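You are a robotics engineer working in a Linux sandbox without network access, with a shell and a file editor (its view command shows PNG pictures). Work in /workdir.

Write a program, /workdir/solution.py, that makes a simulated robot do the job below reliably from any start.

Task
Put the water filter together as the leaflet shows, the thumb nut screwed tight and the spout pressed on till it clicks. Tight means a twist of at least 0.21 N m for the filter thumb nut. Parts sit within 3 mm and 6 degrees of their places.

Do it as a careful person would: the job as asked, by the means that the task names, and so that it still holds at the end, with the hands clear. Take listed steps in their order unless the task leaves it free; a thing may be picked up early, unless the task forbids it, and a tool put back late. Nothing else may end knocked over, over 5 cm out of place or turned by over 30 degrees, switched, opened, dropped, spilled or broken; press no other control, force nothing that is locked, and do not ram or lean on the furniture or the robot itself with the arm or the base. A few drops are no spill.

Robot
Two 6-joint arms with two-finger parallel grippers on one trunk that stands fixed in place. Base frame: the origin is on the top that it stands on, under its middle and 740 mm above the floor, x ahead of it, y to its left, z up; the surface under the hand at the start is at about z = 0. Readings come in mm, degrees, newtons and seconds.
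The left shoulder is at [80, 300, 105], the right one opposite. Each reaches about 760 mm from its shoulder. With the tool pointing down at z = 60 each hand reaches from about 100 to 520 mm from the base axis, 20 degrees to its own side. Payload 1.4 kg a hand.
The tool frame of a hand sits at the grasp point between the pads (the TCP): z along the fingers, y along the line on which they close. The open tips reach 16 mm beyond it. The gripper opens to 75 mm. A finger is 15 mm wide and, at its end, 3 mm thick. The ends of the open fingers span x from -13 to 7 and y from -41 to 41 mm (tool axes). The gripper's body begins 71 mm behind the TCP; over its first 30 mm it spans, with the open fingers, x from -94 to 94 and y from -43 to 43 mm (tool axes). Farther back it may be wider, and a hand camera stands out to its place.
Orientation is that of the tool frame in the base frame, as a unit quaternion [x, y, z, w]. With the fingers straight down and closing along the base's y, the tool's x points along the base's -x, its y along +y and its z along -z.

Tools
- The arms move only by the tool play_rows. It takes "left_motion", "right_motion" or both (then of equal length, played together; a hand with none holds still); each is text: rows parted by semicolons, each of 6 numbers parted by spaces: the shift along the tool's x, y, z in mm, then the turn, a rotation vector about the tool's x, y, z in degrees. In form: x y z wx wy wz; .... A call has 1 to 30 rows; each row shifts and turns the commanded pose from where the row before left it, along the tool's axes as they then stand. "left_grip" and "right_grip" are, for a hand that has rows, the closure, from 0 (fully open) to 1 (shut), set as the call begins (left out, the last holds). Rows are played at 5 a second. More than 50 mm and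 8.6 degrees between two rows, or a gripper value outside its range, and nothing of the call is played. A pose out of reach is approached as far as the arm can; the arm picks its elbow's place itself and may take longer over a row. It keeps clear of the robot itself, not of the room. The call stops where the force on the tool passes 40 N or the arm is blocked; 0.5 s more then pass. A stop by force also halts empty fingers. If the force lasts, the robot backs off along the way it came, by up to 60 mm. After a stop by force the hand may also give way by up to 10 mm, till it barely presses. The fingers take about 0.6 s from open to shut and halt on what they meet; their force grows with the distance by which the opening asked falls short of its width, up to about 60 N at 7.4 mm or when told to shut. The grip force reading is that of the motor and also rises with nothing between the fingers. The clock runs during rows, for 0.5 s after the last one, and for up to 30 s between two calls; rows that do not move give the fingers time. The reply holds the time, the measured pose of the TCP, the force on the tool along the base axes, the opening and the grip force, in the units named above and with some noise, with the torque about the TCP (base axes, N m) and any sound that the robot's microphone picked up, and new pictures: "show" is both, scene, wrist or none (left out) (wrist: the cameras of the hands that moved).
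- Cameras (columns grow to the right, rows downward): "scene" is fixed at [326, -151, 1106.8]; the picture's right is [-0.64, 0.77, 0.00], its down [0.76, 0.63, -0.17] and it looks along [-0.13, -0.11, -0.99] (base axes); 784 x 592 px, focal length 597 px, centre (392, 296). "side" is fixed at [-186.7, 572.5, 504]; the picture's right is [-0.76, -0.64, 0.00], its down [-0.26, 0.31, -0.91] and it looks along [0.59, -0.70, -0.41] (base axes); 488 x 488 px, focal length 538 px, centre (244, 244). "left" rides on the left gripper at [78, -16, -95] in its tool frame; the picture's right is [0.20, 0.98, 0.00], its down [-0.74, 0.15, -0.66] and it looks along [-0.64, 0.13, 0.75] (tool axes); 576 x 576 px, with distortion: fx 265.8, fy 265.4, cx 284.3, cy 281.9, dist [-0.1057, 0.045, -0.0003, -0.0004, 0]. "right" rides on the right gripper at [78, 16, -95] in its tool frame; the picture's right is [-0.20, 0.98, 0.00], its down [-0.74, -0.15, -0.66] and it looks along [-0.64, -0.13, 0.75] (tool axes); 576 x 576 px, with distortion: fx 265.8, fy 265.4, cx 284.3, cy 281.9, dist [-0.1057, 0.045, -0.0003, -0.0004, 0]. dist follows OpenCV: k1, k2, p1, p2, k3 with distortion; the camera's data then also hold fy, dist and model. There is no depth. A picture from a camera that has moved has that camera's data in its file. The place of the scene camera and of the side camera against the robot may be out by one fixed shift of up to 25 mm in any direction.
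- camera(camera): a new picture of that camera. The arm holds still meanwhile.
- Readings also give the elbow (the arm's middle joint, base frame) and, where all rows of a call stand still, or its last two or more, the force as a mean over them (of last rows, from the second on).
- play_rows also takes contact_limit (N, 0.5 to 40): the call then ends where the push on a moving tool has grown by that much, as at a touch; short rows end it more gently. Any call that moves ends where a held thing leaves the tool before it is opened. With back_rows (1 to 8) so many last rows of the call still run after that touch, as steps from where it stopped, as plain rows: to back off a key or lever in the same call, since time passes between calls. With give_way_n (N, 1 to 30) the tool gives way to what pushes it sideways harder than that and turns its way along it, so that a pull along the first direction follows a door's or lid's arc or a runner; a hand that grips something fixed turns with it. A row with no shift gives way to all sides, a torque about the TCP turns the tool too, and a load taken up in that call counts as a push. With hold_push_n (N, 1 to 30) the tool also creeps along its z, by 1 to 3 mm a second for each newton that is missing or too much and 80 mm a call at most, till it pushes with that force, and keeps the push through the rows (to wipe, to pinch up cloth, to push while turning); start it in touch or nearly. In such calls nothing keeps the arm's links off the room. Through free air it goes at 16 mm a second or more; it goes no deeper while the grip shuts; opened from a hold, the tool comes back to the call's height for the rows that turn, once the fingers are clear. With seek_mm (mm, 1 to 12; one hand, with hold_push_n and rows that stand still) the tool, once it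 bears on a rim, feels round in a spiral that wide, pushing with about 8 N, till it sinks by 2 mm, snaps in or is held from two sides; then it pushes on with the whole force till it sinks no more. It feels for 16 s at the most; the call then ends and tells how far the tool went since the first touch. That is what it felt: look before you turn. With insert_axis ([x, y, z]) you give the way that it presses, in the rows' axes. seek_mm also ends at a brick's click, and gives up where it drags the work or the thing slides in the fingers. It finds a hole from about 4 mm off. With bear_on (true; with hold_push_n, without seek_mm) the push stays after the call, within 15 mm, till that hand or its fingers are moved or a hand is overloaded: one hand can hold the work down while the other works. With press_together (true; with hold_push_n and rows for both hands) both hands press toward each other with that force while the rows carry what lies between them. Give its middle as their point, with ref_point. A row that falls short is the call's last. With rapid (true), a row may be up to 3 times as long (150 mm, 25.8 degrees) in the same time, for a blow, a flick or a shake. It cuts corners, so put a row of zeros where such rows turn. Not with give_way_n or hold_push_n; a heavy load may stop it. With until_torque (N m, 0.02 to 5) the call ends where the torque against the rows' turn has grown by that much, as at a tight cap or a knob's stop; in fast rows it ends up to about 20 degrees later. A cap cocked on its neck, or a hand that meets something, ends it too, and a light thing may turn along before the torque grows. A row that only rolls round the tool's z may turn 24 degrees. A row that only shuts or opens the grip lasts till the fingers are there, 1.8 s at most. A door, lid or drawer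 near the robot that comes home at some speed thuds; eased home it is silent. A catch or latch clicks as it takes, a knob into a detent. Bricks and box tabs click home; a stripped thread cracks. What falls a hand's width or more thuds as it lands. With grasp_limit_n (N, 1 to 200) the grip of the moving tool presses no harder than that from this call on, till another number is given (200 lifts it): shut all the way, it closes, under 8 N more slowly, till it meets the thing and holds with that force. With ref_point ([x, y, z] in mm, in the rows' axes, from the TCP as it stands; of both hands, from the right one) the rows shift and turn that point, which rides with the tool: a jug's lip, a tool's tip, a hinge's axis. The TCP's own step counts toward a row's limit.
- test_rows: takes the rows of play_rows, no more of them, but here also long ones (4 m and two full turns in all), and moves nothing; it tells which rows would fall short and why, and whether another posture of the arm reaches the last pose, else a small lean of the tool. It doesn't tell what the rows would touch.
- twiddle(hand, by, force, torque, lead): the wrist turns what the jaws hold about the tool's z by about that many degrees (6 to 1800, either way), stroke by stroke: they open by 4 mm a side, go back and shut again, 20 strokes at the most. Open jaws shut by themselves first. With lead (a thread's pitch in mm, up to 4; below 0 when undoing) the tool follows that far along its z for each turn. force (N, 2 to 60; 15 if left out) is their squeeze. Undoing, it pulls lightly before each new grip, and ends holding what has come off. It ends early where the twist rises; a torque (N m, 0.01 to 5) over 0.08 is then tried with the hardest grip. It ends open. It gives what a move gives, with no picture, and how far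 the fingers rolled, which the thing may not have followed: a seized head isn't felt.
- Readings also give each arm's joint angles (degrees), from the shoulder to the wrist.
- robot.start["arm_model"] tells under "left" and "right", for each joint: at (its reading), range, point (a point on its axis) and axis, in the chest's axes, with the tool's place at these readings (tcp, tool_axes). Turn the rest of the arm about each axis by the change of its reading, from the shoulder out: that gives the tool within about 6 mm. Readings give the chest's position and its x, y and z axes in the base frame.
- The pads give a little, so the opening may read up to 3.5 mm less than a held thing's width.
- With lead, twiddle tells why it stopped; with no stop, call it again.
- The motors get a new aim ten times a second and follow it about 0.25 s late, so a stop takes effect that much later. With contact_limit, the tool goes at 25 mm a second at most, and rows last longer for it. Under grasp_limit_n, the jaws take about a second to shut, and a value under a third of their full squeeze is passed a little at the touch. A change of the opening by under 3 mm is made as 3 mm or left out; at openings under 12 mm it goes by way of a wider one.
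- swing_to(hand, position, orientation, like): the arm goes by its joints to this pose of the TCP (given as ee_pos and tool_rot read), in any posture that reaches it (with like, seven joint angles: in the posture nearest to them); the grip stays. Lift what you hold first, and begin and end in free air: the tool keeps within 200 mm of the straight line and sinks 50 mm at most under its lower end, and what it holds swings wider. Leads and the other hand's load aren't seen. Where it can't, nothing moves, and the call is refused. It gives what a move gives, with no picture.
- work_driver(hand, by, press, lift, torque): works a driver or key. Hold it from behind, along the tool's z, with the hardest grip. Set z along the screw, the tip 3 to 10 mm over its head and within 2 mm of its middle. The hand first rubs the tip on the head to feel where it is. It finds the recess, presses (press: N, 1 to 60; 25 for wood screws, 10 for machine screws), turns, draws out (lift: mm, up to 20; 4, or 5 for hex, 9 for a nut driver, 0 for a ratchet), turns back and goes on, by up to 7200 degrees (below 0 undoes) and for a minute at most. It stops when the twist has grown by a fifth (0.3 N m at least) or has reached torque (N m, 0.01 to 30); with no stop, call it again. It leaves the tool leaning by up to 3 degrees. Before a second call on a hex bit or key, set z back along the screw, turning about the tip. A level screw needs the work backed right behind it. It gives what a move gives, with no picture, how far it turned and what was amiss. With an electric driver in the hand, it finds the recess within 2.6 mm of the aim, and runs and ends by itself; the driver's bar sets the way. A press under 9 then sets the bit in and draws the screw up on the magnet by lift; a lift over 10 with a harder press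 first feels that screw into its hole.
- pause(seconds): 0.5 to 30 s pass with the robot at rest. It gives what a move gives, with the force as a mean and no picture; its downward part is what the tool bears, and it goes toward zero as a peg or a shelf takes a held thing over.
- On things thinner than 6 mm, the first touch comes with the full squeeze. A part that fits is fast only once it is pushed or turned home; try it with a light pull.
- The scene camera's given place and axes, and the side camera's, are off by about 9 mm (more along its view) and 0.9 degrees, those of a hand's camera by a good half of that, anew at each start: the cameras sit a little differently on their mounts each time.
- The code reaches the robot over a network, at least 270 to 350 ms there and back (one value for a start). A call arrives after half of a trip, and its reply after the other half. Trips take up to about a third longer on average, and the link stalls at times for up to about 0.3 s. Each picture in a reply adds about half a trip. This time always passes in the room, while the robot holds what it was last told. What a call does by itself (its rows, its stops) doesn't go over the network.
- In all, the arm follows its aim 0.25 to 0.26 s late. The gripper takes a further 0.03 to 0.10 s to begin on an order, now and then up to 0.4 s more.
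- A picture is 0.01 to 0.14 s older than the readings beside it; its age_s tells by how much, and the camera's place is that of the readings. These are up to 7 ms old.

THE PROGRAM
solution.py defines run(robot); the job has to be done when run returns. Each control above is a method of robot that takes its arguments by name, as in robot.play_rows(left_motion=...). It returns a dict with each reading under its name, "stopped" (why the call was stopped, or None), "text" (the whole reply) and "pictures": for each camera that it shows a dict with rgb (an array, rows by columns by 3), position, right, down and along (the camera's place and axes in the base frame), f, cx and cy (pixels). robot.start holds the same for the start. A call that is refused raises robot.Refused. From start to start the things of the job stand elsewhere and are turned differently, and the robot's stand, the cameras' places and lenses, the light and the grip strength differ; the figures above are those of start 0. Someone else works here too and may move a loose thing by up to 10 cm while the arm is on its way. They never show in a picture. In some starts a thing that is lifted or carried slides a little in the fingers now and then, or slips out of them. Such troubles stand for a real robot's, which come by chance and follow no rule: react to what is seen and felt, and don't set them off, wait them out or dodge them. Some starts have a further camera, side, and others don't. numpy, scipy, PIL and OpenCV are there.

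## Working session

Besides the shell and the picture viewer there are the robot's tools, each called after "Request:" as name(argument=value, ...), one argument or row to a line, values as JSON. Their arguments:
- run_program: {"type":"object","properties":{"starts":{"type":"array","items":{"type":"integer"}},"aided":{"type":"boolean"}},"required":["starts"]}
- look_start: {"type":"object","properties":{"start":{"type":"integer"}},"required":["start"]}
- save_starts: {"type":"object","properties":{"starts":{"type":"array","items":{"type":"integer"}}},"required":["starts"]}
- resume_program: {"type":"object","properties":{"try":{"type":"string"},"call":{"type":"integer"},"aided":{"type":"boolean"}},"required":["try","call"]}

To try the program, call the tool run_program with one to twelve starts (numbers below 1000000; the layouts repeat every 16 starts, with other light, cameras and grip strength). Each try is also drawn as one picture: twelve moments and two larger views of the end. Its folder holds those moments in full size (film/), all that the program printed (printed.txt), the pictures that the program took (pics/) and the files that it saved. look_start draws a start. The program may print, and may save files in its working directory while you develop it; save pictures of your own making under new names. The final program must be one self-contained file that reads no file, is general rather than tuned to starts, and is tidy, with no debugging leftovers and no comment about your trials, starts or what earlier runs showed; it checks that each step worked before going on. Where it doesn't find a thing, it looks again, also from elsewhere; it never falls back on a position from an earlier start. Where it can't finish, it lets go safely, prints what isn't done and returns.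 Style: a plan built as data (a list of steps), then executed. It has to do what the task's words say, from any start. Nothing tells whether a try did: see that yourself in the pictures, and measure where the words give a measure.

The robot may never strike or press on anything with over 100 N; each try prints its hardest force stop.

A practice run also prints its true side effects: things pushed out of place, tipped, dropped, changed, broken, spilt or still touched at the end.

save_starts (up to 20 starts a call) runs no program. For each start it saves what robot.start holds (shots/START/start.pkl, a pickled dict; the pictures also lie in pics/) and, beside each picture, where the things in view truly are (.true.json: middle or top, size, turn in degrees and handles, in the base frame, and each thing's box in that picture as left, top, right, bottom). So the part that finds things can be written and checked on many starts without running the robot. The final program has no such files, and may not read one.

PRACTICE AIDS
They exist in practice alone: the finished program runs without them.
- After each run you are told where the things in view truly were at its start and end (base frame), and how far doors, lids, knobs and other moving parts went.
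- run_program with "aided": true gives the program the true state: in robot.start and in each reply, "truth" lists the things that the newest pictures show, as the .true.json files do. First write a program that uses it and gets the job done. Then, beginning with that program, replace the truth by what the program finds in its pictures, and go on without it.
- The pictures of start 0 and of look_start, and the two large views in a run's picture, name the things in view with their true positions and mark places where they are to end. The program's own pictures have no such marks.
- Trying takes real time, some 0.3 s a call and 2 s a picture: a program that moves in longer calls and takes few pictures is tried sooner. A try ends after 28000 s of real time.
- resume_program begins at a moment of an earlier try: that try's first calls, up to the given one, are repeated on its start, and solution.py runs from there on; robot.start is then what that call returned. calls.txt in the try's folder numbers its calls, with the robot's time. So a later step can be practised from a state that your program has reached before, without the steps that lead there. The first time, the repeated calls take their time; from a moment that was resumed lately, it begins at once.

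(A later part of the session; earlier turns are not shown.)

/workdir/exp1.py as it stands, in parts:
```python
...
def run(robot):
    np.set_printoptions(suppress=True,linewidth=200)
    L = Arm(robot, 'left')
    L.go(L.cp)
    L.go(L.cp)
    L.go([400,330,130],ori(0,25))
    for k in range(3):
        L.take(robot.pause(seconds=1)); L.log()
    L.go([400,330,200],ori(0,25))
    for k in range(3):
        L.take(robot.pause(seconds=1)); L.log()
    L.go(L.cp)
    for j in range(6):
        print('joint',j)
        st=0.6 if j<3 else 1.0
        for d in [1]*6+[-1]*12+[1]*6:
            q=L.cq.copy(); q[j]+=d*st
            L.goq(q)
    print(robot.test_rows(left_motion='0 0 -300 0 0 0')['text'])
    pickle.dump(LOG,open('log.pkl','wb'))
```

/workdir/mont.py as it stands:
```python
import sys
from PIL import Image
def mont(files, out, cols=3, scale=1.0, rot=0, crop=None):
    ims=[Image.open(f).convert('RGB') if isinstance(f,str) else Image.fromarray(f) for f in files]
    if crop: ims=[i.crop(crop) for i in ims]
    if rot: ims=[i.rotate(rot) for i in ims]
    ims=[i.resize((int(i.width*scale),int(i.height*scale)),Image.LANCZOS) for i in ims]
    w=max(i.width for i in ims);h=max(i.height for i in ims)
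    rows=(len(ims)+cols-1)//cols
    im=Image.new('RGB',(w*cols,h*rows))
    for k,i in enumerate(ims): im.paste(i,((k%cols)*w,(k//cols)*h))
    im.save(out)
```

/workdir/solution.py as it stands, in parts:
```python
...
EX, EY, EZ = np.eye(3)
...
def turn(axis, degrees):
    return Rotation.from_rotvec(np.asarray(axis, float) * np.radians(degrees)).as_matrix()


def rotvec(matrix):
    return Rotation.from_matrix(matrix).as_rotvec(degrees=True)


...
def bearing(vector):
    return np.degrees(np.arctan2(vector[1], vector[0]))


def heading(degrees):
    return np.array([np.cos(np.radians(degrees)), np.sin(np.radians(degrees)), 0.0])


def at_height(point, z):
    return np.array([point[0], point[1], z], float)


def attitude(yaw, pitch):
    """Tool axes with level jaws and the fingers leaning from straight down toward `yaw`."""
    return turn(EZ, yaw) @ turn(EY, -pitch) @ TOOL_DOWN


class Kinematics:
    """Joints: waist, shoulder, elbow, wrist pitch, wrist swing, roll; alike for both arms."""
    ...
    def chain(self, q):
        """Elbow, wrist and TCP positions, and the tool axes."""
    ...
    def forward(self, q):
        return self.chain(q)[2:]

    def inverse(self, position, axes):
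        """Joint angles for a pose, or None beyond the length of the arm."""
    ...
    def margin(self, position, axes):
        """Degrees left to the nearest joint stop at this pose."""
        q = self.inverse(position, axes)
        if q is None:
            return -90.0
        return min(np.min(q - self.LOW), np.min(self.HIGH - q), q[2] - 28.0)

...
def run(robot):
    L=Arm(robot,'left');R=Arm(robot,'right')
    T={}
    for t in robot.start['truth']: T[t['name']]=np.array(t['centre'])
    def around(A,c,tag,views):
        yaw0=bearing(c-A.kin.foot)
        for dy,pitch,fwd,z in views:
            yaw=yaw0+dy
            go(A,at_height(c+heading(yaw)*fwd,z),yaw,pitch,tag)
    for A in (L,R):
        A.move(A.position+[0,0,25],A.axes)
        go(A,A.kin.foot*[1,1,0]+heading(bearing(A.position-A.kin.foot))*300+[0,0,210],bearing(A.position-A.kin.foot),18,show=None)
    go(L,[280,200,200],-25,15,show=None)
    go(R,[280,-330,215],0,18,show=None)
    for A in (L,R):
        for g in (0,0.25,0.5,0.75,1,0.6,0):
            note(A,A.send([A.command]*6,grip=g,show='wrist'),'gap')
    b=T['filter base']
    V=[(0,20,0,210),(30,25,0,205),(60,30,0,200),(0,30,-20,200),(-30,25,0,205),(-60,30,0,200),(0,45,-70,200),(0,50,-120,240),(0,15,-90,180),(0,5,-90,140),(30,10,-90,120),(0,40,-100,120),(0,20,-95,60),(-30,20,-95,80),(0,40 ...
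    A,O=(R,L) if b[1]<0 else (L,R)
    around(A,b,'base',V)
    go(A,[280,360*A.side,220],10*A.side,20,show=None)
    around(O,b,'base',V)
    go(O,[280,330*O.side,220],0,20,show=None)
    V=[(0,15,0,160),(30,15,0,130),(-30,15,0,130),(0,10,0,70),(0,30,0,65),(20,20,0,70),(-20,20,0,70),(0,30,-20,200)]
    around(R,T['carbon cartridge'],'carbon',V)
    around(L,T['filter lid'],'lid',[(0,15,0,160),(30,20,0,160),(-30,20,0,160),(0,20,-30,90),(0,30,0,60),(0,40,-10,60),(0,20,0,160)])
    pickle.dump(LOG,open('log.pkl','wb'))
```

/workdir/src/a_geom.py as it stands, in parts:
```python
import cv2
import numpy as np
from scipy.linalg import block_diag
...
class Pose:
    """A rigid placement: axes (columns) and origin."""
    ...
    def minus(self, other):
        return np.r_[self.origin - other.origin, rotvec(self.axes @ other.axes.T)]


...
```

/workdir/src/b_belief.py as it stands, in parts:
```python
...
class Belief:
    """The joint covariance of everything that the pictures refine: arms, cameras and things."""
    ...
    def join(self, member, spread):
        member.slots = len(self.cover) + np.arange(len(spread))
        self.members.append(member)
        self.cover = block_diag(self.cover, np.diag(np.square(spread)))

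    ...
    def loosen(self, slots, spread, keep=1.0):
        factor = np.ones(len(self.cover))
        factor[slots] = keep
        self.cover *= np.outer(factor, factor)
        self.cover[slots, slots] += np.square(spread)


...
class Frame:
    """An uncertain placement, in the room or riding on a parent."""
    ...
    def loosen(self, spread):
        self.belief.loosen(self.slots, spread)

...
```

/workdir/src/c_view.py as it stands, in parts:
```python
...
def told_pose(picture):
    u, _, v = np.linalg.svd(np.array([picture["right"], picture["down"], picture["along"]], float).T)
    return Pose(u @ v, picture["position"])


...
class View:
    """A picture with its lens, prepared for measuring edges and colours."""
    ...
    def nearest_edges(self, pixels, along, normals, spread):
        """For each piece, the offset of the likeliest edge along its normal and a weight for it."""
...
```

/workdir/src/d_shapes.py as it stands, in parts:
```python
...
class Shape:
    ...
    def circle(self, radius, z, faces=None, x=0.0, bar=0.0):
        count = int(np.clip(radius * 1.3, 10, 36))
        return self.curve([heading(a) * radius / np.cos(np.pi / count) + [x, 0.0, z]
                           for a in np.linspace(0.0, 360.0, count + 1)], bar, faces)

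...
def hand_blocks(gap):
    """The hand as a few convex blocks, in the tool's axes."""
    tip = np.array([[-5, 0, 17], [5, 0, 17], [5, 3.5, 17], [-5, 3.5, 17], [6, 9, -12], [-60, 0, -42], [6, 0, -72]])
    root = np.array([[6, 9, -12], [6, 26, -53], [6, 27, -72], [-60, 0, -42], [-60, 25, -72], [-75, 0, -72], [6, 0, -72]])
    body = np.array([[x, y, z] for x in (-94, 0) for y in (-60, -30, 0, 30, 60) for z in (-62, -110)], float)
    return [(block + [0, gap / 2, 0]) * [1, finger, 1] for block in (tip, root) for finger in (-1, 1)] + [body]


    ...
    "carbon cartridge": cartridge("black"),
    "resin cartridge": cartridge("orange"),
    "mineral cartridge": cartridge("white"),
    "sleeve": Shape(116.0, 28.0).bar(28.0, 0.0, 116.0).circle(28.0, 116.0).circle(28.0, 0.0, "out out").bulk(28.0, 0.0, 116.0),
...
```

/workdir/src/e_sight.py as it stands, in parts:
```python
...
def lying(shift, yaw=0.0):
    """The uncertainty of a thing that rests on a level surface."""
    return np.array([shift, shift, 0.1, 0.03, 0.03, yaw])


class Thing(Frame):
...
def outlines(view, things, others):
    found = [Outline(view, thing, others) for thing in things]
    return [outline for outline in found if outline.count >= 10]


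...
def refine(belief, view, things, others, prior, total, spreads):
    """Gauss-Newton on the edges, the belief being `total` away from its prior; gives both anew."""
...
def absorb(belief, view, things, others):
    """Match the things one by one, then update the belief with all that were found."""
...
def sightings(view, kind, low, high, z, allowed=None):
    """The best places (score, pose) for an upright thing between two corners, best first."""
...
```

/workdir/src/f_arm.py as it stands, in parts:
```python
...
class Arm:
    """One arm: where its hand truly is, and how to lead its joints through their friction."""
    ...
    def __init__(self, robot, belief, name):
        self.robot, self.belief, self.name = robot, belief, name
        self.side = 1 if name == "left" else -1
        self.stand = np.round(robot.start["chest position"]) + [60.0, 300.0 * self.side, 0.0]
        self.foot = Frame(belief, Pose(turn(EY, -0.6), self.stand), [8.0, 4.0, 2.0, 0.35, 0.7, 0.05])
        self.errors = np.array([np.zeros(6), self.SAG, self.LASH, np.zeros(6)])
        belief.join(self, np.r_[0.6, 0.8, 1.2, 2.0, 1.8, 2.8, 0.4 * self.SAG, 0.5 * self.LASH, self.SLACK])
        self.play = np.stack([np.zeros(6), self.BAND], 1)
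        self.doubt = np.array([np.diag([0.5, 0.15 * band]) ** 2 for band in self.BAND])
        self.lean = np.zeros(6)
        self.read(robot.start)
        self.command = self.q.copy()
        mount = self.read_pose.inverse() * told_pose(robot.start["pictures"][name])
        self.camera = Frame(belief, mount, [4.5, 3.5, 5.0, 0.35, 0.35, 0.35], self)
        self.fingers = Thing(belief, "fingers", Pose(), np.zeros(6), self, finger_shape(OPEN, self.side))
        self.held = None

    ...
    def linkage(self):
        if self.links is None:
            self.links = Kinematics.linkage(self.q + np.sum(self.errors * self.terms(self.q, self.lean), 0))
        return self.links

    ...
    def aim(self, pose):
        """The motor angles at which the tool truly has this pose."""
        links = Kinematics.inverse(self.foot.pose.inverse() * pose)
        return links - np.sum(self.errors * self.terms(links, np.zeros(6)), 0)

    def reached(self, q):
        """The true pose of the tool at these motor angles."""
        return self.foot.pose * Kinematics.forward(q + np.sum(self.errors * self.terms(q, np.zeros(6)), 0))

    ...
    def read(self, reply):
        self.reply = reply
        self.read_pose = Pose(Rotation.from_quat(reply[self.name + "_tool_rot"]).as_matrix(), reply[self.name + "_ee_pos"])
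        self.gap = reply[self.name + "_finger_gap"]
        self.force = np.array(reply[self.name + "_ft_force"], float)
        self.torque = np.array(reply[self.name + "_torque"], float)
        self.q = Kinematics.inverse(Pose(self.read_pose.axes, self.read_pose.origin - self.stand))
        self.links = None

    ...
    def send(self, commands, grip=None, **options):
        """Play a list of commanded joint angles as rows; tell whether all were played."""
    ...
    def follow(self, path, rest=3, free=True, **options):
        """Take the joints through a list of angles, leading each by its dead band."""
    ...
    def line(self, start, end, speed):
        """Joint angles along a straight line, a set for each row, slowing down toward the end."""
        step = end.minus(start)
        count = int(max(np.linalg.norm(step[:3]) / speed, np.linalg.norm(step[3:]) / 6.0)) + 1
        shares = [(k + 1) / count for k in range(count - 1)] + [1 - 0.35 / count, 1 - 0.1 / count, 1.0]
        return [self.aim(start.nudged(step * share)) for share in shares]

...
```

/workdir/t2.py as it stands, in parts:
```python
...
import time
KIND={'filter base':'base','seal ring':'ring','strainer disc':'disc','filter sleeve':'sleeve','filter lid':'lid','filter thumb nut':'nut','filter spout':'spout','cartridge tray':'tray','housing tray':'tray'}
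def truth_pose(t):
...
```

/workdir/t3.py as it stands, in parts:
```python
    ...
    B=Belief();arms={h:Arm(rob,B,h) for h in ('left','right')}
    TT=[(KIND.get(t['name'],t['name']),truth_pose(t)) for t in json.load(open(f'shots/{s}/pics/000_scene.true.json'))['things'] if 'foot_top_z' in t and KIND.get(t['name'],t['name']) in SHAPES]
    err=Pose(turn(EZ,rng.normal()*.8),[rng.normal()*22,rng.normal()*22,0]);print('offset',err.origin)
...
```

```bash
cd /workdir && cat > src/g_cell.py <<'EOF'
# ---------------------------------------------------------------- the work place

class Trouble(Exception):
    """A step could not be done."""


def hand_balls(gap, side):
    """The hand as balls (x, y, z, radius) in the tool's axes."""
    finger = np.array([[2, 1.5, 14, 2], [-3, 1.5, 14, 2], [2, 2.5, 5, 3], [-10, 2.5, 6, 3], [1, 3.5, -8, 4], [-21, 3.5, -8, 4],
                       [-1, 7, -24, 7], [-18, 7, -24, 7], [-33, 7, -24, 7], [-4, 11, -42, 10], [-26, 11, -42, 10],
                       [-48, 11, -42, 10], [-6, 14, -58, 12], [-34, 14, -58, 12], [-62, 14, -58, 12]], float)
    body = [[x, y, -83.0, 13.0] for x in np.linspace(-82, -6, 6) for y in np.linspace(-33, 33, 5)]
    rest = [[-44, 0, -125, 45], [-44, 0, -170, 45], [25, 5 * -side, -125, 14], [55, 10 * -side, -115, 14], [84, 16 * -side, -103, 19]]
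    return np.vstack([(finger + [0, gap / 2, 0, 0]) * [1, f, 1, 1] for f in (-1, 1)] + [body, rest])


def thing_balls(thing):
    """A held thing as small balls along its edges, in its holder's axes."""
    middles = thing.shape.pieces[::3, :3]
    return np.c_[thing.local(middles), np.abs(thing.shape.pieces[::3, 6])]


def room_to(thing, points):
    """How far each point is from a thing."""
    local = thing.pose.inverse()(points)
    if thing.kind == "tray":
        rim = np.abs(np.max(np.abs(local[:, :2]) - [111.0, 131.0], 1)) - 4.0
        return np.hypot(np.maximum(rim, 0.0), np.maximum(local[:, 2] - 19.0, 0.0))
    x, inner, outer, low, high = np.array(thing.shape.tubes + thing.shape.hull).T[:, :, None]
    out, up = np.hypot(local[:, 0] - x, local[:, 1]) - outer, np.maximum(local[:, 2] - high, low - local[:, 2])
    return np.min(np.hypot(np.maximum(out, 0.0), np.maximum(up, 0.0)) + np.minimum(np.maximum(out, up), 0.0), 0)


def self_room(q, balls):
    """How far the hand's balls are from the arm's own foot and upper arm."""
    elbow, _, tool = Kinematics.chain(q)
    points, room = tool(balls[:, :3]), np.inf
    for start, end, radius in ((-105.0 * EZ, np.zeros(3), 50.0), (20.0 * heading(q[0]), elbow, 45.0)):
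        share = np.clip((points - start) @ (end - start) / np.sum((end - start) ** 2), 0.0, 1.0)
        room = min(room, np.min(np.linalg.norm(points - start - np.outer(share, end - start), axis=1) - balls[:, 3]) - radius)
    return room


class Cell:
    """The robot and the things around it: looking, and getting about without touching."""

    ORDER = ["resin cartridge", "ring", "lid", "mineral cartridge", "base", "tray", "disc",
             "carbon cartridge", "nut", "spout", "sleeve"]

    def __init__(self, robot):
        self.robot, self.belief = robot, Belief()
        self.arms = [Arm(robot, self.belief, name) for name in ("left", "right")]
        self.scene = Frame(self.belief, told_pose(robot.start["pictures"]["scene"]), [16.0, 16.0, 20.0, 0.7, 0.7, 0.7])
        self.things = []

    def all(self, kind):
        return [thing for thing in self.things if thing.kind == kind]

    def other(self, arm):
        return self.arms[1 - self.arms.index(arm)]

    # -- looking

    def picture(self, arm):
        """A new view from a hand's camera, with the hand itself left out."""
        reply = self.robot.camera(camera=arm.name)
        arm.read(reply)
        view = View(reply["pictures"][arm.name], arm.camera)
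        if arm.gap > OPEN - 1.0 and arm.finger_looks < 4:
            absorb(self.belief, view, [arm.fingers], [])
            arm.finger_looks += arm.fingers.found
        for block in hand_blocks(arm.gap):
            view.block(arm.camera.local.inverse()(block))
        return view

    def look(self, arm):
        view = self.picture(arm)
        self.belief.loosen(arm.slots[:6], np.full(6, 0.02))
        for thing in self.things:
            if not thing.parent:
                thing.loosen(lying(0.15, 0.05 * thing.shape.turned))
        absorb(self.belief, view, sorted(self.things, key=lambda thing: self.ORDER.index(thing.kind)), self.things)
        return view

    def overview(self):
        """A new view from the scene camera, with the arms left out."""
        view = View(self.robot.camera(camera="scene")["pictures"]["scene"], self.scene)
        cube = np.mgrid[-1:2:2, -1:2:2, -1:2:2].reshape(3, -1).T
        for arm in self.arms:
            joints = arm.foot.pose(arm.linkage()[0][[0, 2, 3]])
            for a, b in zip(joints, [*joints[1:], arm.pose.origin]):
                view.block(self.scene.pose.inverse()(np.vstack([a + 35.0 * cube, b + 35.0 * cube])))
        return view

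    def adopt(self, view, thing, pose):
        """Take a thing to be where a search of this view has shown it."""
        thing.put(pose, lying(60.0, 20.0 * thing.shape.turned))
        self.belief.cover, _ = refine(self.belief, view, [thing], self.things, self.belief.cover,
                                      np.zeros(len(self.belief.cover)), (1.3, 1.0, 0.8))
        thing.loosen(lying(0.3, 0.3 * thing.shape.turned) * np.linalg.norm(view.camera.pose.origin - pose.origin) / view.focal[0])

    def add(self, view, kind, pose):
        self.things.append(Thing(self.belief, kind, pose, np.zeros(6)))
        self.adopt(view, self.things[-1], pose)
        return self.things[-1]

    def on_tray(self, points, margin=0.0):
        return np.any([np.all(np.abs(tray.pose.inverse()(points)[..., :2]) < np.array([108.0, 128.0]) - margin, -1)
                       for tray in self.all("tray")] or [np.zeros(points.shape[:-1], bool)], 0)

    def vacant(self, points, kind, but=None):
        """Which of these places no known thing takes up."""
        free = np.ones(len(points), bool)
        for thing in self.things:
            if thing is not but and not thing.parent and (thing.kind == "tray") == (kind == "tray"):
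                free &= np.linalg.norm((points - thing.pose.origin)[:, :2], axis=1) > 0.85 * (thing.shape.radius + SHAPES[kind].radius)
        return free

    def spot(self, view, kind, least):
        """Search a view for one more thing of a kind: tray and base on the table, the rest on the trays."""
        def allowed(points):
            return self.vacant(points, kind) & (self.on_tray(points, 8.0) == (kind not in ("tray", "base")))
        z = {"tray": 0.0, "base": 0.0, "ring": RIBS, "disc": RIBS}.get(kind, TRAY_FLOOR)
        found = sightings(view, kind, np.array([80.0, -800.0]), np.array([540.0, 750.0]), z, allowed)
        return self.add(view, kind, found[0][1]) if found and found[0][0] > least else None

    # -- getting about

    def clearance(self, arm, pose, gap=None, skip=(), floor=TRAY_FLOOR):
        """The least distance of the hand, and of what it holds, from the table and the things."""
        balls = hand_balls(arm.gap if gap is None else gap, arm.side)
        if arm.held:
            balls = np.vstack([balls, thing_balls(arm.held)])
        points = pose(balls[:, :3])
        room = points[:, 2] - floor
        for thing in self.things:
            if thing is not arm.held and thing not in skip:
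                room = np.minimum(room, room_to(thing, points))
        return np.min(room - balls[:, 3])

    def ease(self, arm, pose):
        """Degrees to the nearest joint stop at a pose, or less where the hand nears its own arm."""
        q = arm.aim(pose)
        return min(Kinematics.margin(q), self_room(q, hand_balls(OPEN, arm.side)[::2]) / 2.0)

    def raised(self, arm, pose, z):
        """The pose lifted to a height, leaning outward as far as the wrist needs there."""
        across = heading(bearing(pose.origin - arm.stand) - 90.0)
        poses = [Pose(turn(across, lean) @ pose.axes, at_height(pose.origin, max(z, pose.origin[2]))) for lean in range(0, 60, 3)]
        return next((p for p in poses if Kinematics.margin(arm.aim(p)) > 4.0), None)

    def travel(self, arm, goal, **options):
        """Take the hand to a pose in free air, no higher over the things than is needed."""
        start, routes = arm.pose, []
        for z in [0.0] + list(np.arange(max(min(start.origin[2], goal.origin[2]), 60.0) + 20.0, 330.0, 25.0)):
            first, last = (self.raised(arm, pose, z) if z > pose.origin[2] else pose for pose in (start, goal))
            if first and last:
                a, b = arm.aim(first), arm.aim(last)
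                count = int(max(np.abs(b - a).max() / 5.5, np.linalg.norm(last.origin - first.origin) / 32.0)) + 2
                middle = [a + (b - a) * share for share in np.sin(np.linspace(0, np.pi / 2, count + 3)[1:]) ** 2]
                path = ((arm.line(start, first, 25.0)[:-2] if first is not start else []) + middle
                        + (arm.line(last, goal, 25.0) if last is not goal else []))
                balls = hand_balls(OPEN, arm.side)[::2]
                room = min(min(self.clearance(arm, arm.reached(q)), self_room(q, balls) + 15.0) for q in path)
                routes.append((min(room, 22.0), -z, path))
                if room > min(22.0, self.clearance(arm, start) - 1.5, self.clearance(arm, goal) - 1.5):
                    break
        if not routes:
            raise Trouble("no way for the %s arm" % arm.name)
        return arm.follow(max(routes, key=lambda route: route[:2])[2], **options)

    def rise(self, arm):
        """Straight up out of whatever stands around the hand."""
        start = arm.pose
        arm.follow([arm.aim(self.raised(arm, start, z)) for z in np.linspace(start.origin[2], 225.0, 9)[1:]])

    def park(self, arm):
        out = 92.0 * arm.side
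        self.travel(arm, Pose(attitude(out, 24.0), at_height(arm.stand + 270.0 * heading(out), 225.0)))

    def vantage(self, arm, point, swing=0.0, height=205.0):
        """A pose from which the hand's camera looks down at a point."""
        poses = []
        for pitch in (12.0, 18.0, 24.0, 32.0, 40.0, 48.0):
            for yaw in bearing(point - arm.stand) + swing + np.array([0.0, -25.0, 25.0, -50.0, 50.0, -75.0, 75.0]):
                ahead = (height + 60.0 - point[2]) * np.tan(np.radians(pitch + 22.0)) - 105.0
                poses.append(Pose(attitude(yaw, pitch), at_height(point - ahead * heading(yaw), height)))
        return next((pose for pose in poses if self.ease(arm, pose) > 5.0 and self.clearance(arm, pose) > 15.0), None)

    def inspect(self, arm, point, swing=0.0, height=205.0):
        pose = self.vantage(arm, point, swing, height)
        if pose:
            self.travel(arm, pose)
            return self.look(arm)
        return None

    def nearest_arm(self, point):
        return min(self.arms, key=lambda arm: np.linalg.norm(point - arm.stand))


EOF
sed -i 's/^        self.held = None$/        self.held, self.finger_looks = None, 0/' src/f_arm.py
cat > dbg.py <<'EOF'
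# ---- development harness
import pickle, os, time
np.set_printoptions(suppress=True, linewidth=220, precision=1)
KIND={'filter base':'base','seal ring':'ring','strainer disc':'disc','filter sleeve':'sleeve','filter lid':'lid','filter thumb nut':'nut','filter spout':'spout','cartridge tray':'tray','housing tray':'tray'}
DBG=dict(n=0,truth=[],calls=0)
def truth_pose(t):
    R=turn(EZ,t['yaw']);o=at_height(t['centre'],t['foot_top_z'][0])
    if t['name']=='filter base': o=o-R@[19.8,0,0]
    if t['name']=='filter spout': o=o-R@[17.7,0,0]
    return Pose(R,o)
def truth_of(thing):
    c=[t for t in DBG['truth'] if KIND.get(t['name'],t['name'])==thing.kind and 'foot_top_z' in t]
    return min(c,key=lambda t:np.linalg.norm(truth_pose(t).origin-thing.pose.origin)) if c else None
class Spy:
    def __init__(self,robot): self.r=robot; self.start=robot.start; self.Refused=robot.Refused
    def __getattr__(self,k):
        if k.startswith('__') or k=='r': raise AttributeError(k)
        f=getattr(self.r,k)
        def g(**kw):
            rep=f(**kw);DBG['calls']+=1
            if rep.get('truth'): DBG['truth']=rep['truth']
            odd=[str(v)[:150] for kk,v in rep.items() if k!='test_rows' and v and ('reach' in kk or 'sound' in kk or 'heard' in kk or kk=='stopped')]
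            if odd: print('  !',DBG['calls'],k,odd)
            DBG['last']=rep
            return rep
        return g
    def __getstate__(self): return {}
def snap(cell,view,tag):
    im=(255*(view.rgb/255)**0.75).astype(np.uint8);im=cv2.resize(im,None,fx=2,fy=2,interpolation=cv2.INTER_CUBIC)
    for l in outlines(view,cell.things,cell.things):
        o,w=view.nearest_edges(l.pixels,l.along,l.normals,1)
        for p,g in zip(l.pixels,(w>.3)&(np.abs(o)<1)): cv2.circle(im,(int((p[0]+.25)*16),int((p[1]+.25)*16)),8,(0,255,0) if g else (255,0,255),-1,cv2.LINE_AA,3)
    if view.camera is not cell.scene: im=im[::-1,::-1]
    cv2.imwrite('o%03d_%s.jpg'%(DBG['n'],tag),im[...,::-1],[1,88]);DBG['n']+=1
_look=Cell.look
def look(self,arm,*a,**k):
    b=arm.pose;v=_look(self,arm,*a,**k)
    print('   look',DBG['n'],'c%d'%DBG['calls'],arm.name[0],'jump',arm.pose.minus(b),' '.join('%s%.0f'%(t.kind[:2] if t.found else t.kind[:2].upper(),t.match*10) for t in self.things if t.shown>.25))
    snap(self,v,arm.name[0]);return v
Cell.look=look
def report(cell,rel=None):
    out=[]
    for t in cell.things:
        tt=truth_of(t)
        if tt: out.append('%s%s'%(t.kind[:3],t.pose.origin-truth_pose(tt).origin))
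    print('   est-true',' '.join(out))
def save(obj,name):
    pickle.dump((obj,dict(DBG,last=None)),open(name+'.pkl','wb'));print('saved',name,'at call',DBG['calls'])
def load(path,robot):
    obj,d=pickle.load(open(path,'rb'));DBG.update(d)
    cell=getattr(obj,'cell',obj)
    for o in [cell]+cell.arms: o.robot=robot
    return obj
EOF
cat > x1.py <<'EOF'
def run(robot):
    robot=Spy(robot);cell=Cell(robot)
    for arm in cell.arms:
        cell.rise(arm);cell.park(arm)
    view=cell.overview()
    for kind in ['tray','tray','base','ring','resin cartridge','lid','mineral cartridge','disc','disc','disc','carbon cartridge','nut']:
        print(kind,cell.spot(view,kind,0.4) is not None,end='; ')
    print();snap(cell,view,'s');report(cell)
    for tray in cell.all('tray'):
        arm=cell.nearest_arm(tray.pose.origin)
        for k,(swing,h) in enumerate(((0,225),(35,205),(-35,205))):
            view=cell.inspect(arm,tray.pose.origin,swing,h)
            if view and k>=0 and any(cell.on_tray(np.array([t.pose.origin for t in cell.all('ring')]))&(np.linalg.norm(cell.all('ring')[0].pose.origin-tray.pose.origin)<150)):
                for kind in ('spout','sleeve'):
                    f=sightings(view,kind,tray.pose.origin[:2]-170,tray.pose.origin[:2]+170,6,lambda p:cell.vacant(p,kind)&cell.on_tray(p,8))
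                    print(kind,[(round(s,2),p.origin[:2],round(bearing(p.axes[:,0]))) for s,p in f[:3]],[t['centre'] for t in DBG['truth'] if kind in t['name']])
        cell.inspect(arm,cell.all('base')[0].pose.origin+[0,0,40],0,215)
        cell.park(arm)
    cell.overview();report(cell)
    for a in cell.arms: print(a.errors[0],a.foot.local.origin,a.play.T)
    save(cell,'s1')
    rng=np.random.default_rng(int(robot.start['left_ee_pos'][2]*10));out=[]
    arm=cell.arms[0]
    while len(out)<100:
        r=rng.uniform(100,230);pose=Pose(attitude(60+rng.uniform(-100,100),rng.uniform(5,45)),r*heading(60)+[0,0,rng.choice([20,20,40,90,180])-105])
        q=Kinematics.inverse(pose);room=self_room(q,hand_balls(OPEN,1))
        if Kinematics.margin(q)<2 or not -30<room<35: continue
        st=Kinematics.forward(arm.command).inverse()*pose
        rep=robot.test_rows(left_motion=' '.join('%.2f'%v for v in np.r_[st.origin,rotvec(st.axes)]))
        out.append((q,room,rep['text']))
    pickle.dump(out,open('self.pkl','wb'))
EOF
cat > mk.sh <<'EOF'
#!/bin/bash
cd /workdir && cat src/*.py dbg.py $1 > solution.py && python3 -c "import ast;ast.parse(open('solution.py').read())"
EOF
chmod +x mk.sh; ./mk.sh x1.py
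```

```text
(no output)
```

Request:
run_program(
  starts=[1,3],
  aided=true,
)

```text
start 1: the program crashed; ended at 29 s after 7 calls; force stops 0; side effects: none; picture: runs/008_start1/film.png
truly, at the start (base frame, mm): filter base middle [333.0, -204.0, 82.0], turned 96.0 degrees; seal ring middle [234.0, 175.0, 15.0], turned -82.0 degrees; strainer disc middle [260.0, -422.0, 17.0], turned -90.0 degrees; carbon cartridge middle [380.0, -490.0, 21.0], turned -90.0 degrees; strainer disc middle [260.0, -490.0, 17.0], turned -90.0 degrees; resin cartridge middle [380.0, -558.0, 21.0], turned -90.0 degrees; strainer disc middle [260.0, -558.0, 17.0], turned -90.0 degrees; mineral cartridge middle [380.0, -422.0, 21.0], turned -90.0 degrees; filter sleeve middle [392.0, 197.0, 64.0], turned -82.0 degrees; filter lid middle [315.0, 131.0, 14.0], turned -82.0 degrees; filter thumb nut middle [249.0, 66.0, 16.0], turned -82.0 degrees; filter spout middle [385.0, 80.0, 66.0], turned -172.0 degrees; small washing tub middle [315.0, -730.0, 45.0], turned -90.0 degrees; small yellow t-shirt middle [326.0, -738.0, 36.0], its own corners (two of the hem, then the upper outer ends) [[301.0, -786.0, 5.0], [309.0, -718.0, 5.0], [294.0, -654.0, 5.0], [367.0, -783.0, 5.0]], the middle of its top edge [344.0, -678.0, 40.0], 19% lying open; housing tray middle [315.0, 131.0, 10.0], turned -82.0 degrees; cartridge tray middle [330.0, -490.0, 9.0], turned -90.0 degrees
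truly, at the end (base frame, mm): filter base middle [333.0, -204.0, 82.0], turned 96.0 degrees; seal ring middle [234.0, 175.0, 15.0], turned -82.0 degrees; strainer disc middle [260.0, -422.0, 17.0], turned -90.0 degrees; carbon cartridge middle [380.0, -490.0, 21.0], turned -90.0 degrees; strainer disc middle [260.0, -490.0, 17.0], turned -90.0 degrees; resin cartridge middle [380.0, -558.0, 21.0], turned -90.0 degrees; strainer disc middle [260.0, -558.0, 17.0], turned -90.0 degrees; mineral cartridge middle [380.0, -422.0, 21.0], turned -90.0 degrees; filter sleeve middle [392.0, 197.0, 64.0], turned -82.0 degrees; filter lid middle [315.0, 131.0, 14.0], turned -82.0 degrees; filter thumb nut middle [249.0, 66.0, 16.0], turned -82.0 degrees; filter spout middle [385.0, 80.0, 66.0], turned -172.0 degrees; housing tray middle [315.0, 131.0, 10.0], turned -82.0 degrees; cartridge tray middle [330.0, -490.0, 9.0], turned -90.0 degrees; small washing tub middle [315.0, -730.0, 45.0], turned -90.0 degrees; small yellow t-shirt middle [326.0, -738.0, 36.0], its own corners (two of the hem, then the upper outer ends) [[301.0, -786.0, 5.0], [309.0, -718.0, 5.0], [294.0, -654.0, 5.0], [367.0, -783.0, 5.0]], the middle of its top edge [344.0, -678.0, 40.0], 19% lying open
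tray True; tray True; base True; ring True; resin cartridge True; lid True; mineral cartridge True; disc True; disc True; disc True; carbon cartridge True; nut True; 
   est-true tra[ -5.6 622.6   0. ] tra[ 9.   3.1 -0. ] bas[10.2  3.1 -0. ] rin[10.4  2.3 -0. ] res[9.8 2.4 0. ] lid[10.6  2.1  0. ] min[9.2 4.  0. ] dis[9.8 3.2 0. ] dis[10.1  3.3  0. ] dis[9.7 3.1 0. ] car[ 9.6  2.9 -0. ] nut[10.5  2.6 -0. ]
Traceback (most recent call last):
  File "solution.py", line 1034, in run
    view=cell.inspect(arm,tray.pose.origin,swing,h)
  File "solution.py", line 963, in inspect
    return self.look(arm)
           ~~~~~~~~~^^^^^
  File "solution.py", line 1006, in look
    b=arm.pose;v=_look(self,arm,*a,**k)
                 ~~~~~^^^^^^^^^^^^^^^^^
  File "solution.py", line 846, in look
    view = self.picture(arm)
  File "solution.py", line 836, in picture
    arm.read(reply)
    ~~~~~~~~^^^^^^^
  File "solution.py", line 674, in read
    self.read_pose = Pose(Rotation.from_quat(reply[self.name + "_tool_rot"]).as_matrix(), reply[self.name + "_ee_pos"])
                                             ~~~~~^^^^^^^^^^^^^^^^^^^^^^^^^
KeyError: 'left_tool_rot'

start 3: the program crashed; ended at 32 s after 8 calls; force stops 0; side effects: none; picture: runs/008_start3/film.png
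truly, at the start (base frame, mm): filter base middle [326.0, 80.0, 82.0], turned 178.0 degrees; seal ring middle [206.0, 420.0, 15.0], turned -76.0 degrees; strainer disc middle [260.0, -172.0, 17.0], turned -90.0 degrees; carbon cartridge middle [380.0, -240.0, 21.0], turned -90.0 degrees; strainer disc middle [260.0, -240.0, 17.0], turned -90.0 degrees; resin cartridge middle [380.0, -308.0, 21.0], turned -90.0 degrees; strainer disc middle [260.0, -308.0, 17.0], turned -90.0 degrees; mineral cartridge middle [380.0, -172.0, 21.0], turned -90.0 degrees; filter sleeve middle [361.0, 457.0, 64.0], turned -76.0 degrees; filter lid middle [291.0, 384.0, 14.0], turned -76.0 degrees; filter thumb nut middle [231.0, 313.0, 16.0], turned -76.0 degrees; filter spout middle [366.0, 340.0, 66.0], turned -166.0 degrees; cartridge tray middle [330.0, -240.0, 9.0], turned -90.0 degrees; housing tray middle [291.0, 384.0, 10.0], turned -76.0 degrees; filter leaflet middle [569.0, 158.0, 133.0], turned -90.0 degrees; small yellow t-shirt middle [326.0, -488.0, 36.0], its own corners (two of the hem, then the upper outer ends) [[301.0, -536.0, 5.0], [309.0, -468.0, 5.0], [294.0, -404.0, 5.0], [367.0, -533.0, 5.0]], the middle of its top edge [344.0, -428.0, 40.0], 19% lying open
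truly, at the end (base frame, mm): filter base middle [307.0, 10.0, 82.0], turned 172.0 degrees; seal ring middle [206.0, 420.0, 15.0], turned -76.0 degrees; strainer disc middle [260.0, -172.0, 17.0], turned -90.0 degrees; carbon cartridge middle [380.0, -240.0, 21.0], turned -90.0 degrees; strainer disc middle [260.0, -240.0, 17.0], turned -90.0 degrees; resin cartridge middle [380.0, -308.0, 21.0], turned -90.0 degrees; strainer disc middle [260.0, -308.0, 17.0], turned -90.0 degrees; mineral cartridge middle [380.0, -172.0, 21.0], turned -90.0 degrees; filter sleeve middle [361.0, 457.0, 64.0], turned -76.0 degrees; filter lid middle [291.0, 384.0, 14.0], turned -76.0 degrees; filter thumb nut middle [231.0, 313.0, 16.0], turned -76.0 degrees; filter spout middle [366.0, 340.0, 66.0], turned -166.0 degrees; cartridge tray middle [330.0, -240.0, 9.0], turned -90.0 degrees; filter leaflet middle [569.0, 158.0, 133.0], turned -90.0 degrees; housing tray middle [291.0, 384.0, 10.0], turned -76.0 degrees
tray True; tray True; base True; ring True; resin cartridge True; lid True; mineral cartridge True; disc True; disc True; disc True; carbon cartridge True; nut True; 
   est-true tra[  29.9 -627.1   -0. ] tra[-11.3  -1.    0. ] bas[-9.6 -1.7  0. ] rin[-11.6  -1.   -0. ] res[-8.7 -2.9  0. ] lid[-10.6  -1.2   0. ] min[-9.6 -1.6  0. ] dis[-9.7 -2.2 -0. ] dis[-9.3 -2.5  0. ] dis[-9.2 -3.1  0. ] car[-8.7 -2.6  0. ] nut[-10.8  -1.5  -0. ]
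Traceback (most recent call last):
  File "solution.py", line 1039, in run
    cell.inspect(arm,cell.all('base')[0].pose.origin+[0,0,40],0,215)
    ~~~~~~~~~~~~^^^^^^^^^^^^^^^^^^^^^^^^^^^^^^^^^^^^^^^^^^^^^^^^^^^^
  File "solution.py", line 963, in inspect
    return self.look(arm)
           ~~~~~~~~~^^^^^
  File "solution.py", line 1006, in look
    b=arm.pose;v=_look(self,arm,*a,**k)
                 ~~~~~^^^^^^^^^^^^^^^^^
  File "solution.py", line 846, in look
    view = self.picture(arm)
  File "solution.py", line 836, in picture
    arm.read(reply)
    ~~~~~~~~^^^^^^^
  File "solution.py", line 674, in read
    self.read_pose = Pose(Rotation.from_quat(reply[self.name + "_tool_rot"]).as_matrix(), reply[self.name + "_ee_pos"])
                                             ~~~~~^^^^^^^^^^^^^^^^^^^^^^^^^
KeyError: 'right_tool_rot'
```

```bash
cd /workdir && cat runs/008_start3/calls.txt | cut -c1-150; ls runs/008_start3 runs/008_start3/film; python3 -c "
from mont import mont;import glob
f=sorted(glob.glob('runs/008_start3/film/*'));mont(f[4:12],'v/a.png',cols=4,scale=0.6)"
```

```text
1 3.2 s play_rows
2 8.7 s play_rows
3 12.0 s play_rows
4 17.5 s play_rows
5 17.9 s camera
6 28.2 s play_rows
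7 31.7 s play_rows
8 32.0 s camera
runs/008_start3:
calls.txt
film
film.png
o000_s.jpg
pics
printed.txt
solution.py

runs/008_start3/film:
00_0s.png
01_0s.png
02_9s.png
03_9s.png
04_18s.png
05_18s.png
06_18s.png
07_18s.png
08_28s.png
09_28s.png
10_32s.png
11_32s.png
```

View /workdir/v/a.png

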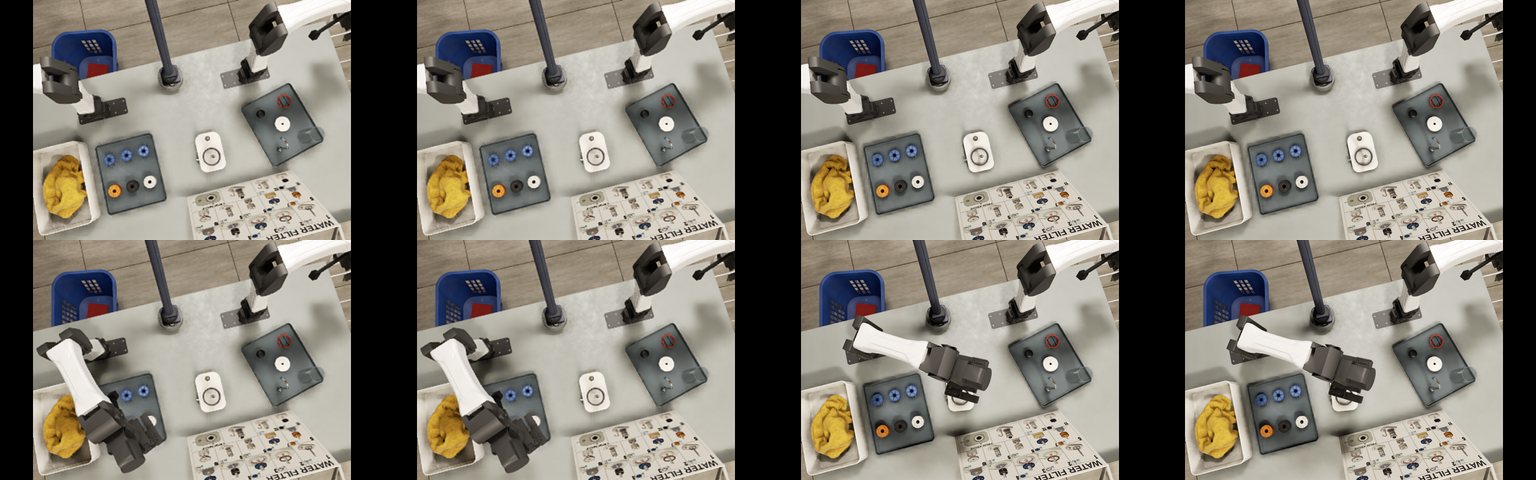

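```bash
cd /workdir && python3 - <<'EOF'
s=open('src/g_cell.py').read()
s=s.replace('''        reply = self.robot.camera(camera=arm.name)
        arm.read(reply)
        view = View(reply["pictures"][arm.name], arm.camera)
''','''        if arm.name not in arm.reply["pictures"]:
            arm.send([arm.command], show="wrist")
        view = View(arm.reply["pictures"].pop(arm.name), arm.camera)
''')
a=s.index('        poses = []\n        for pitch in (12.0');b=s.index('    def inspect(')
s=s[:a]+'''        choices = sorted(product((12.0, 18.0, 24.0, 32.0, 40.0, 48.0), (0.0, -20.0, 20.0, -40.0, 40.0, -65.0, 65.0), (24.0, 17.0, 10.0)),
                         key=lambda c: c[0] / 25.0 + abs(c[1]) / 20.0 - c[2] / 9.0)
        for pitch, aside, tilt in choices:
            yaw = bearing(point - arm.stand) + swing + aside
            ahead = (height + 55.0 - point[2]) * np.tan(np.radians(pitch + tilt)) - 110.0
            pose = Pose(attitude(yaw, pitch), at_height(point - ahead * heading(yaw), height))
            if self.ease(arm, pose) > 4.0 and self.clearance(arm, pose) > 15.0:
                return pose
        return None

'''+s[b:]
open('src/g_cell.py','w').write(s)
s=open('src/a_geom.py').read()
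s=s.replace("import cv2\n","from itertools import product\n\nimport cv2\n")
open('src/a_geom.py','w').write(s)
s=open('src/f_arm.py').read()
s=s.replace('''        self.reply = reply
        self.read_pose''','''        self.reply = dict(reply, pictures=dict(reply.get("pictures") or {}))
        self.read_pose''')
open('src/f_arm.py','w').write(s)
s=open('dbg.py').read()
s=s.replace("if rep.get('truth'): DBG['truth']=rep['truth']","""if rep.get('truth'):
                new=rep['truth'];names=[t['name'] for t in new]
                DBG['truth']=new+[t for t in DBG['truth'] if t['name'] not in names or ('disc' in t['name'] and names.count(t['name'])<3 and min(np.linalg.norm(np.subtract(t['centre'],u['centre'])) for u in new if 'disc' in u['name'])>3 )]""")
s=s.replace("def __init__(self,robot): self.r=robot;","def __init__(self,robot): DBG['truth']=robot.start.get('truth') or []; self.r=robot;")
open('dbg.py','w').write(s)
EOF
./mk.sh x1.py; wc -l solution.py
```

```text
1060 solution.py
```

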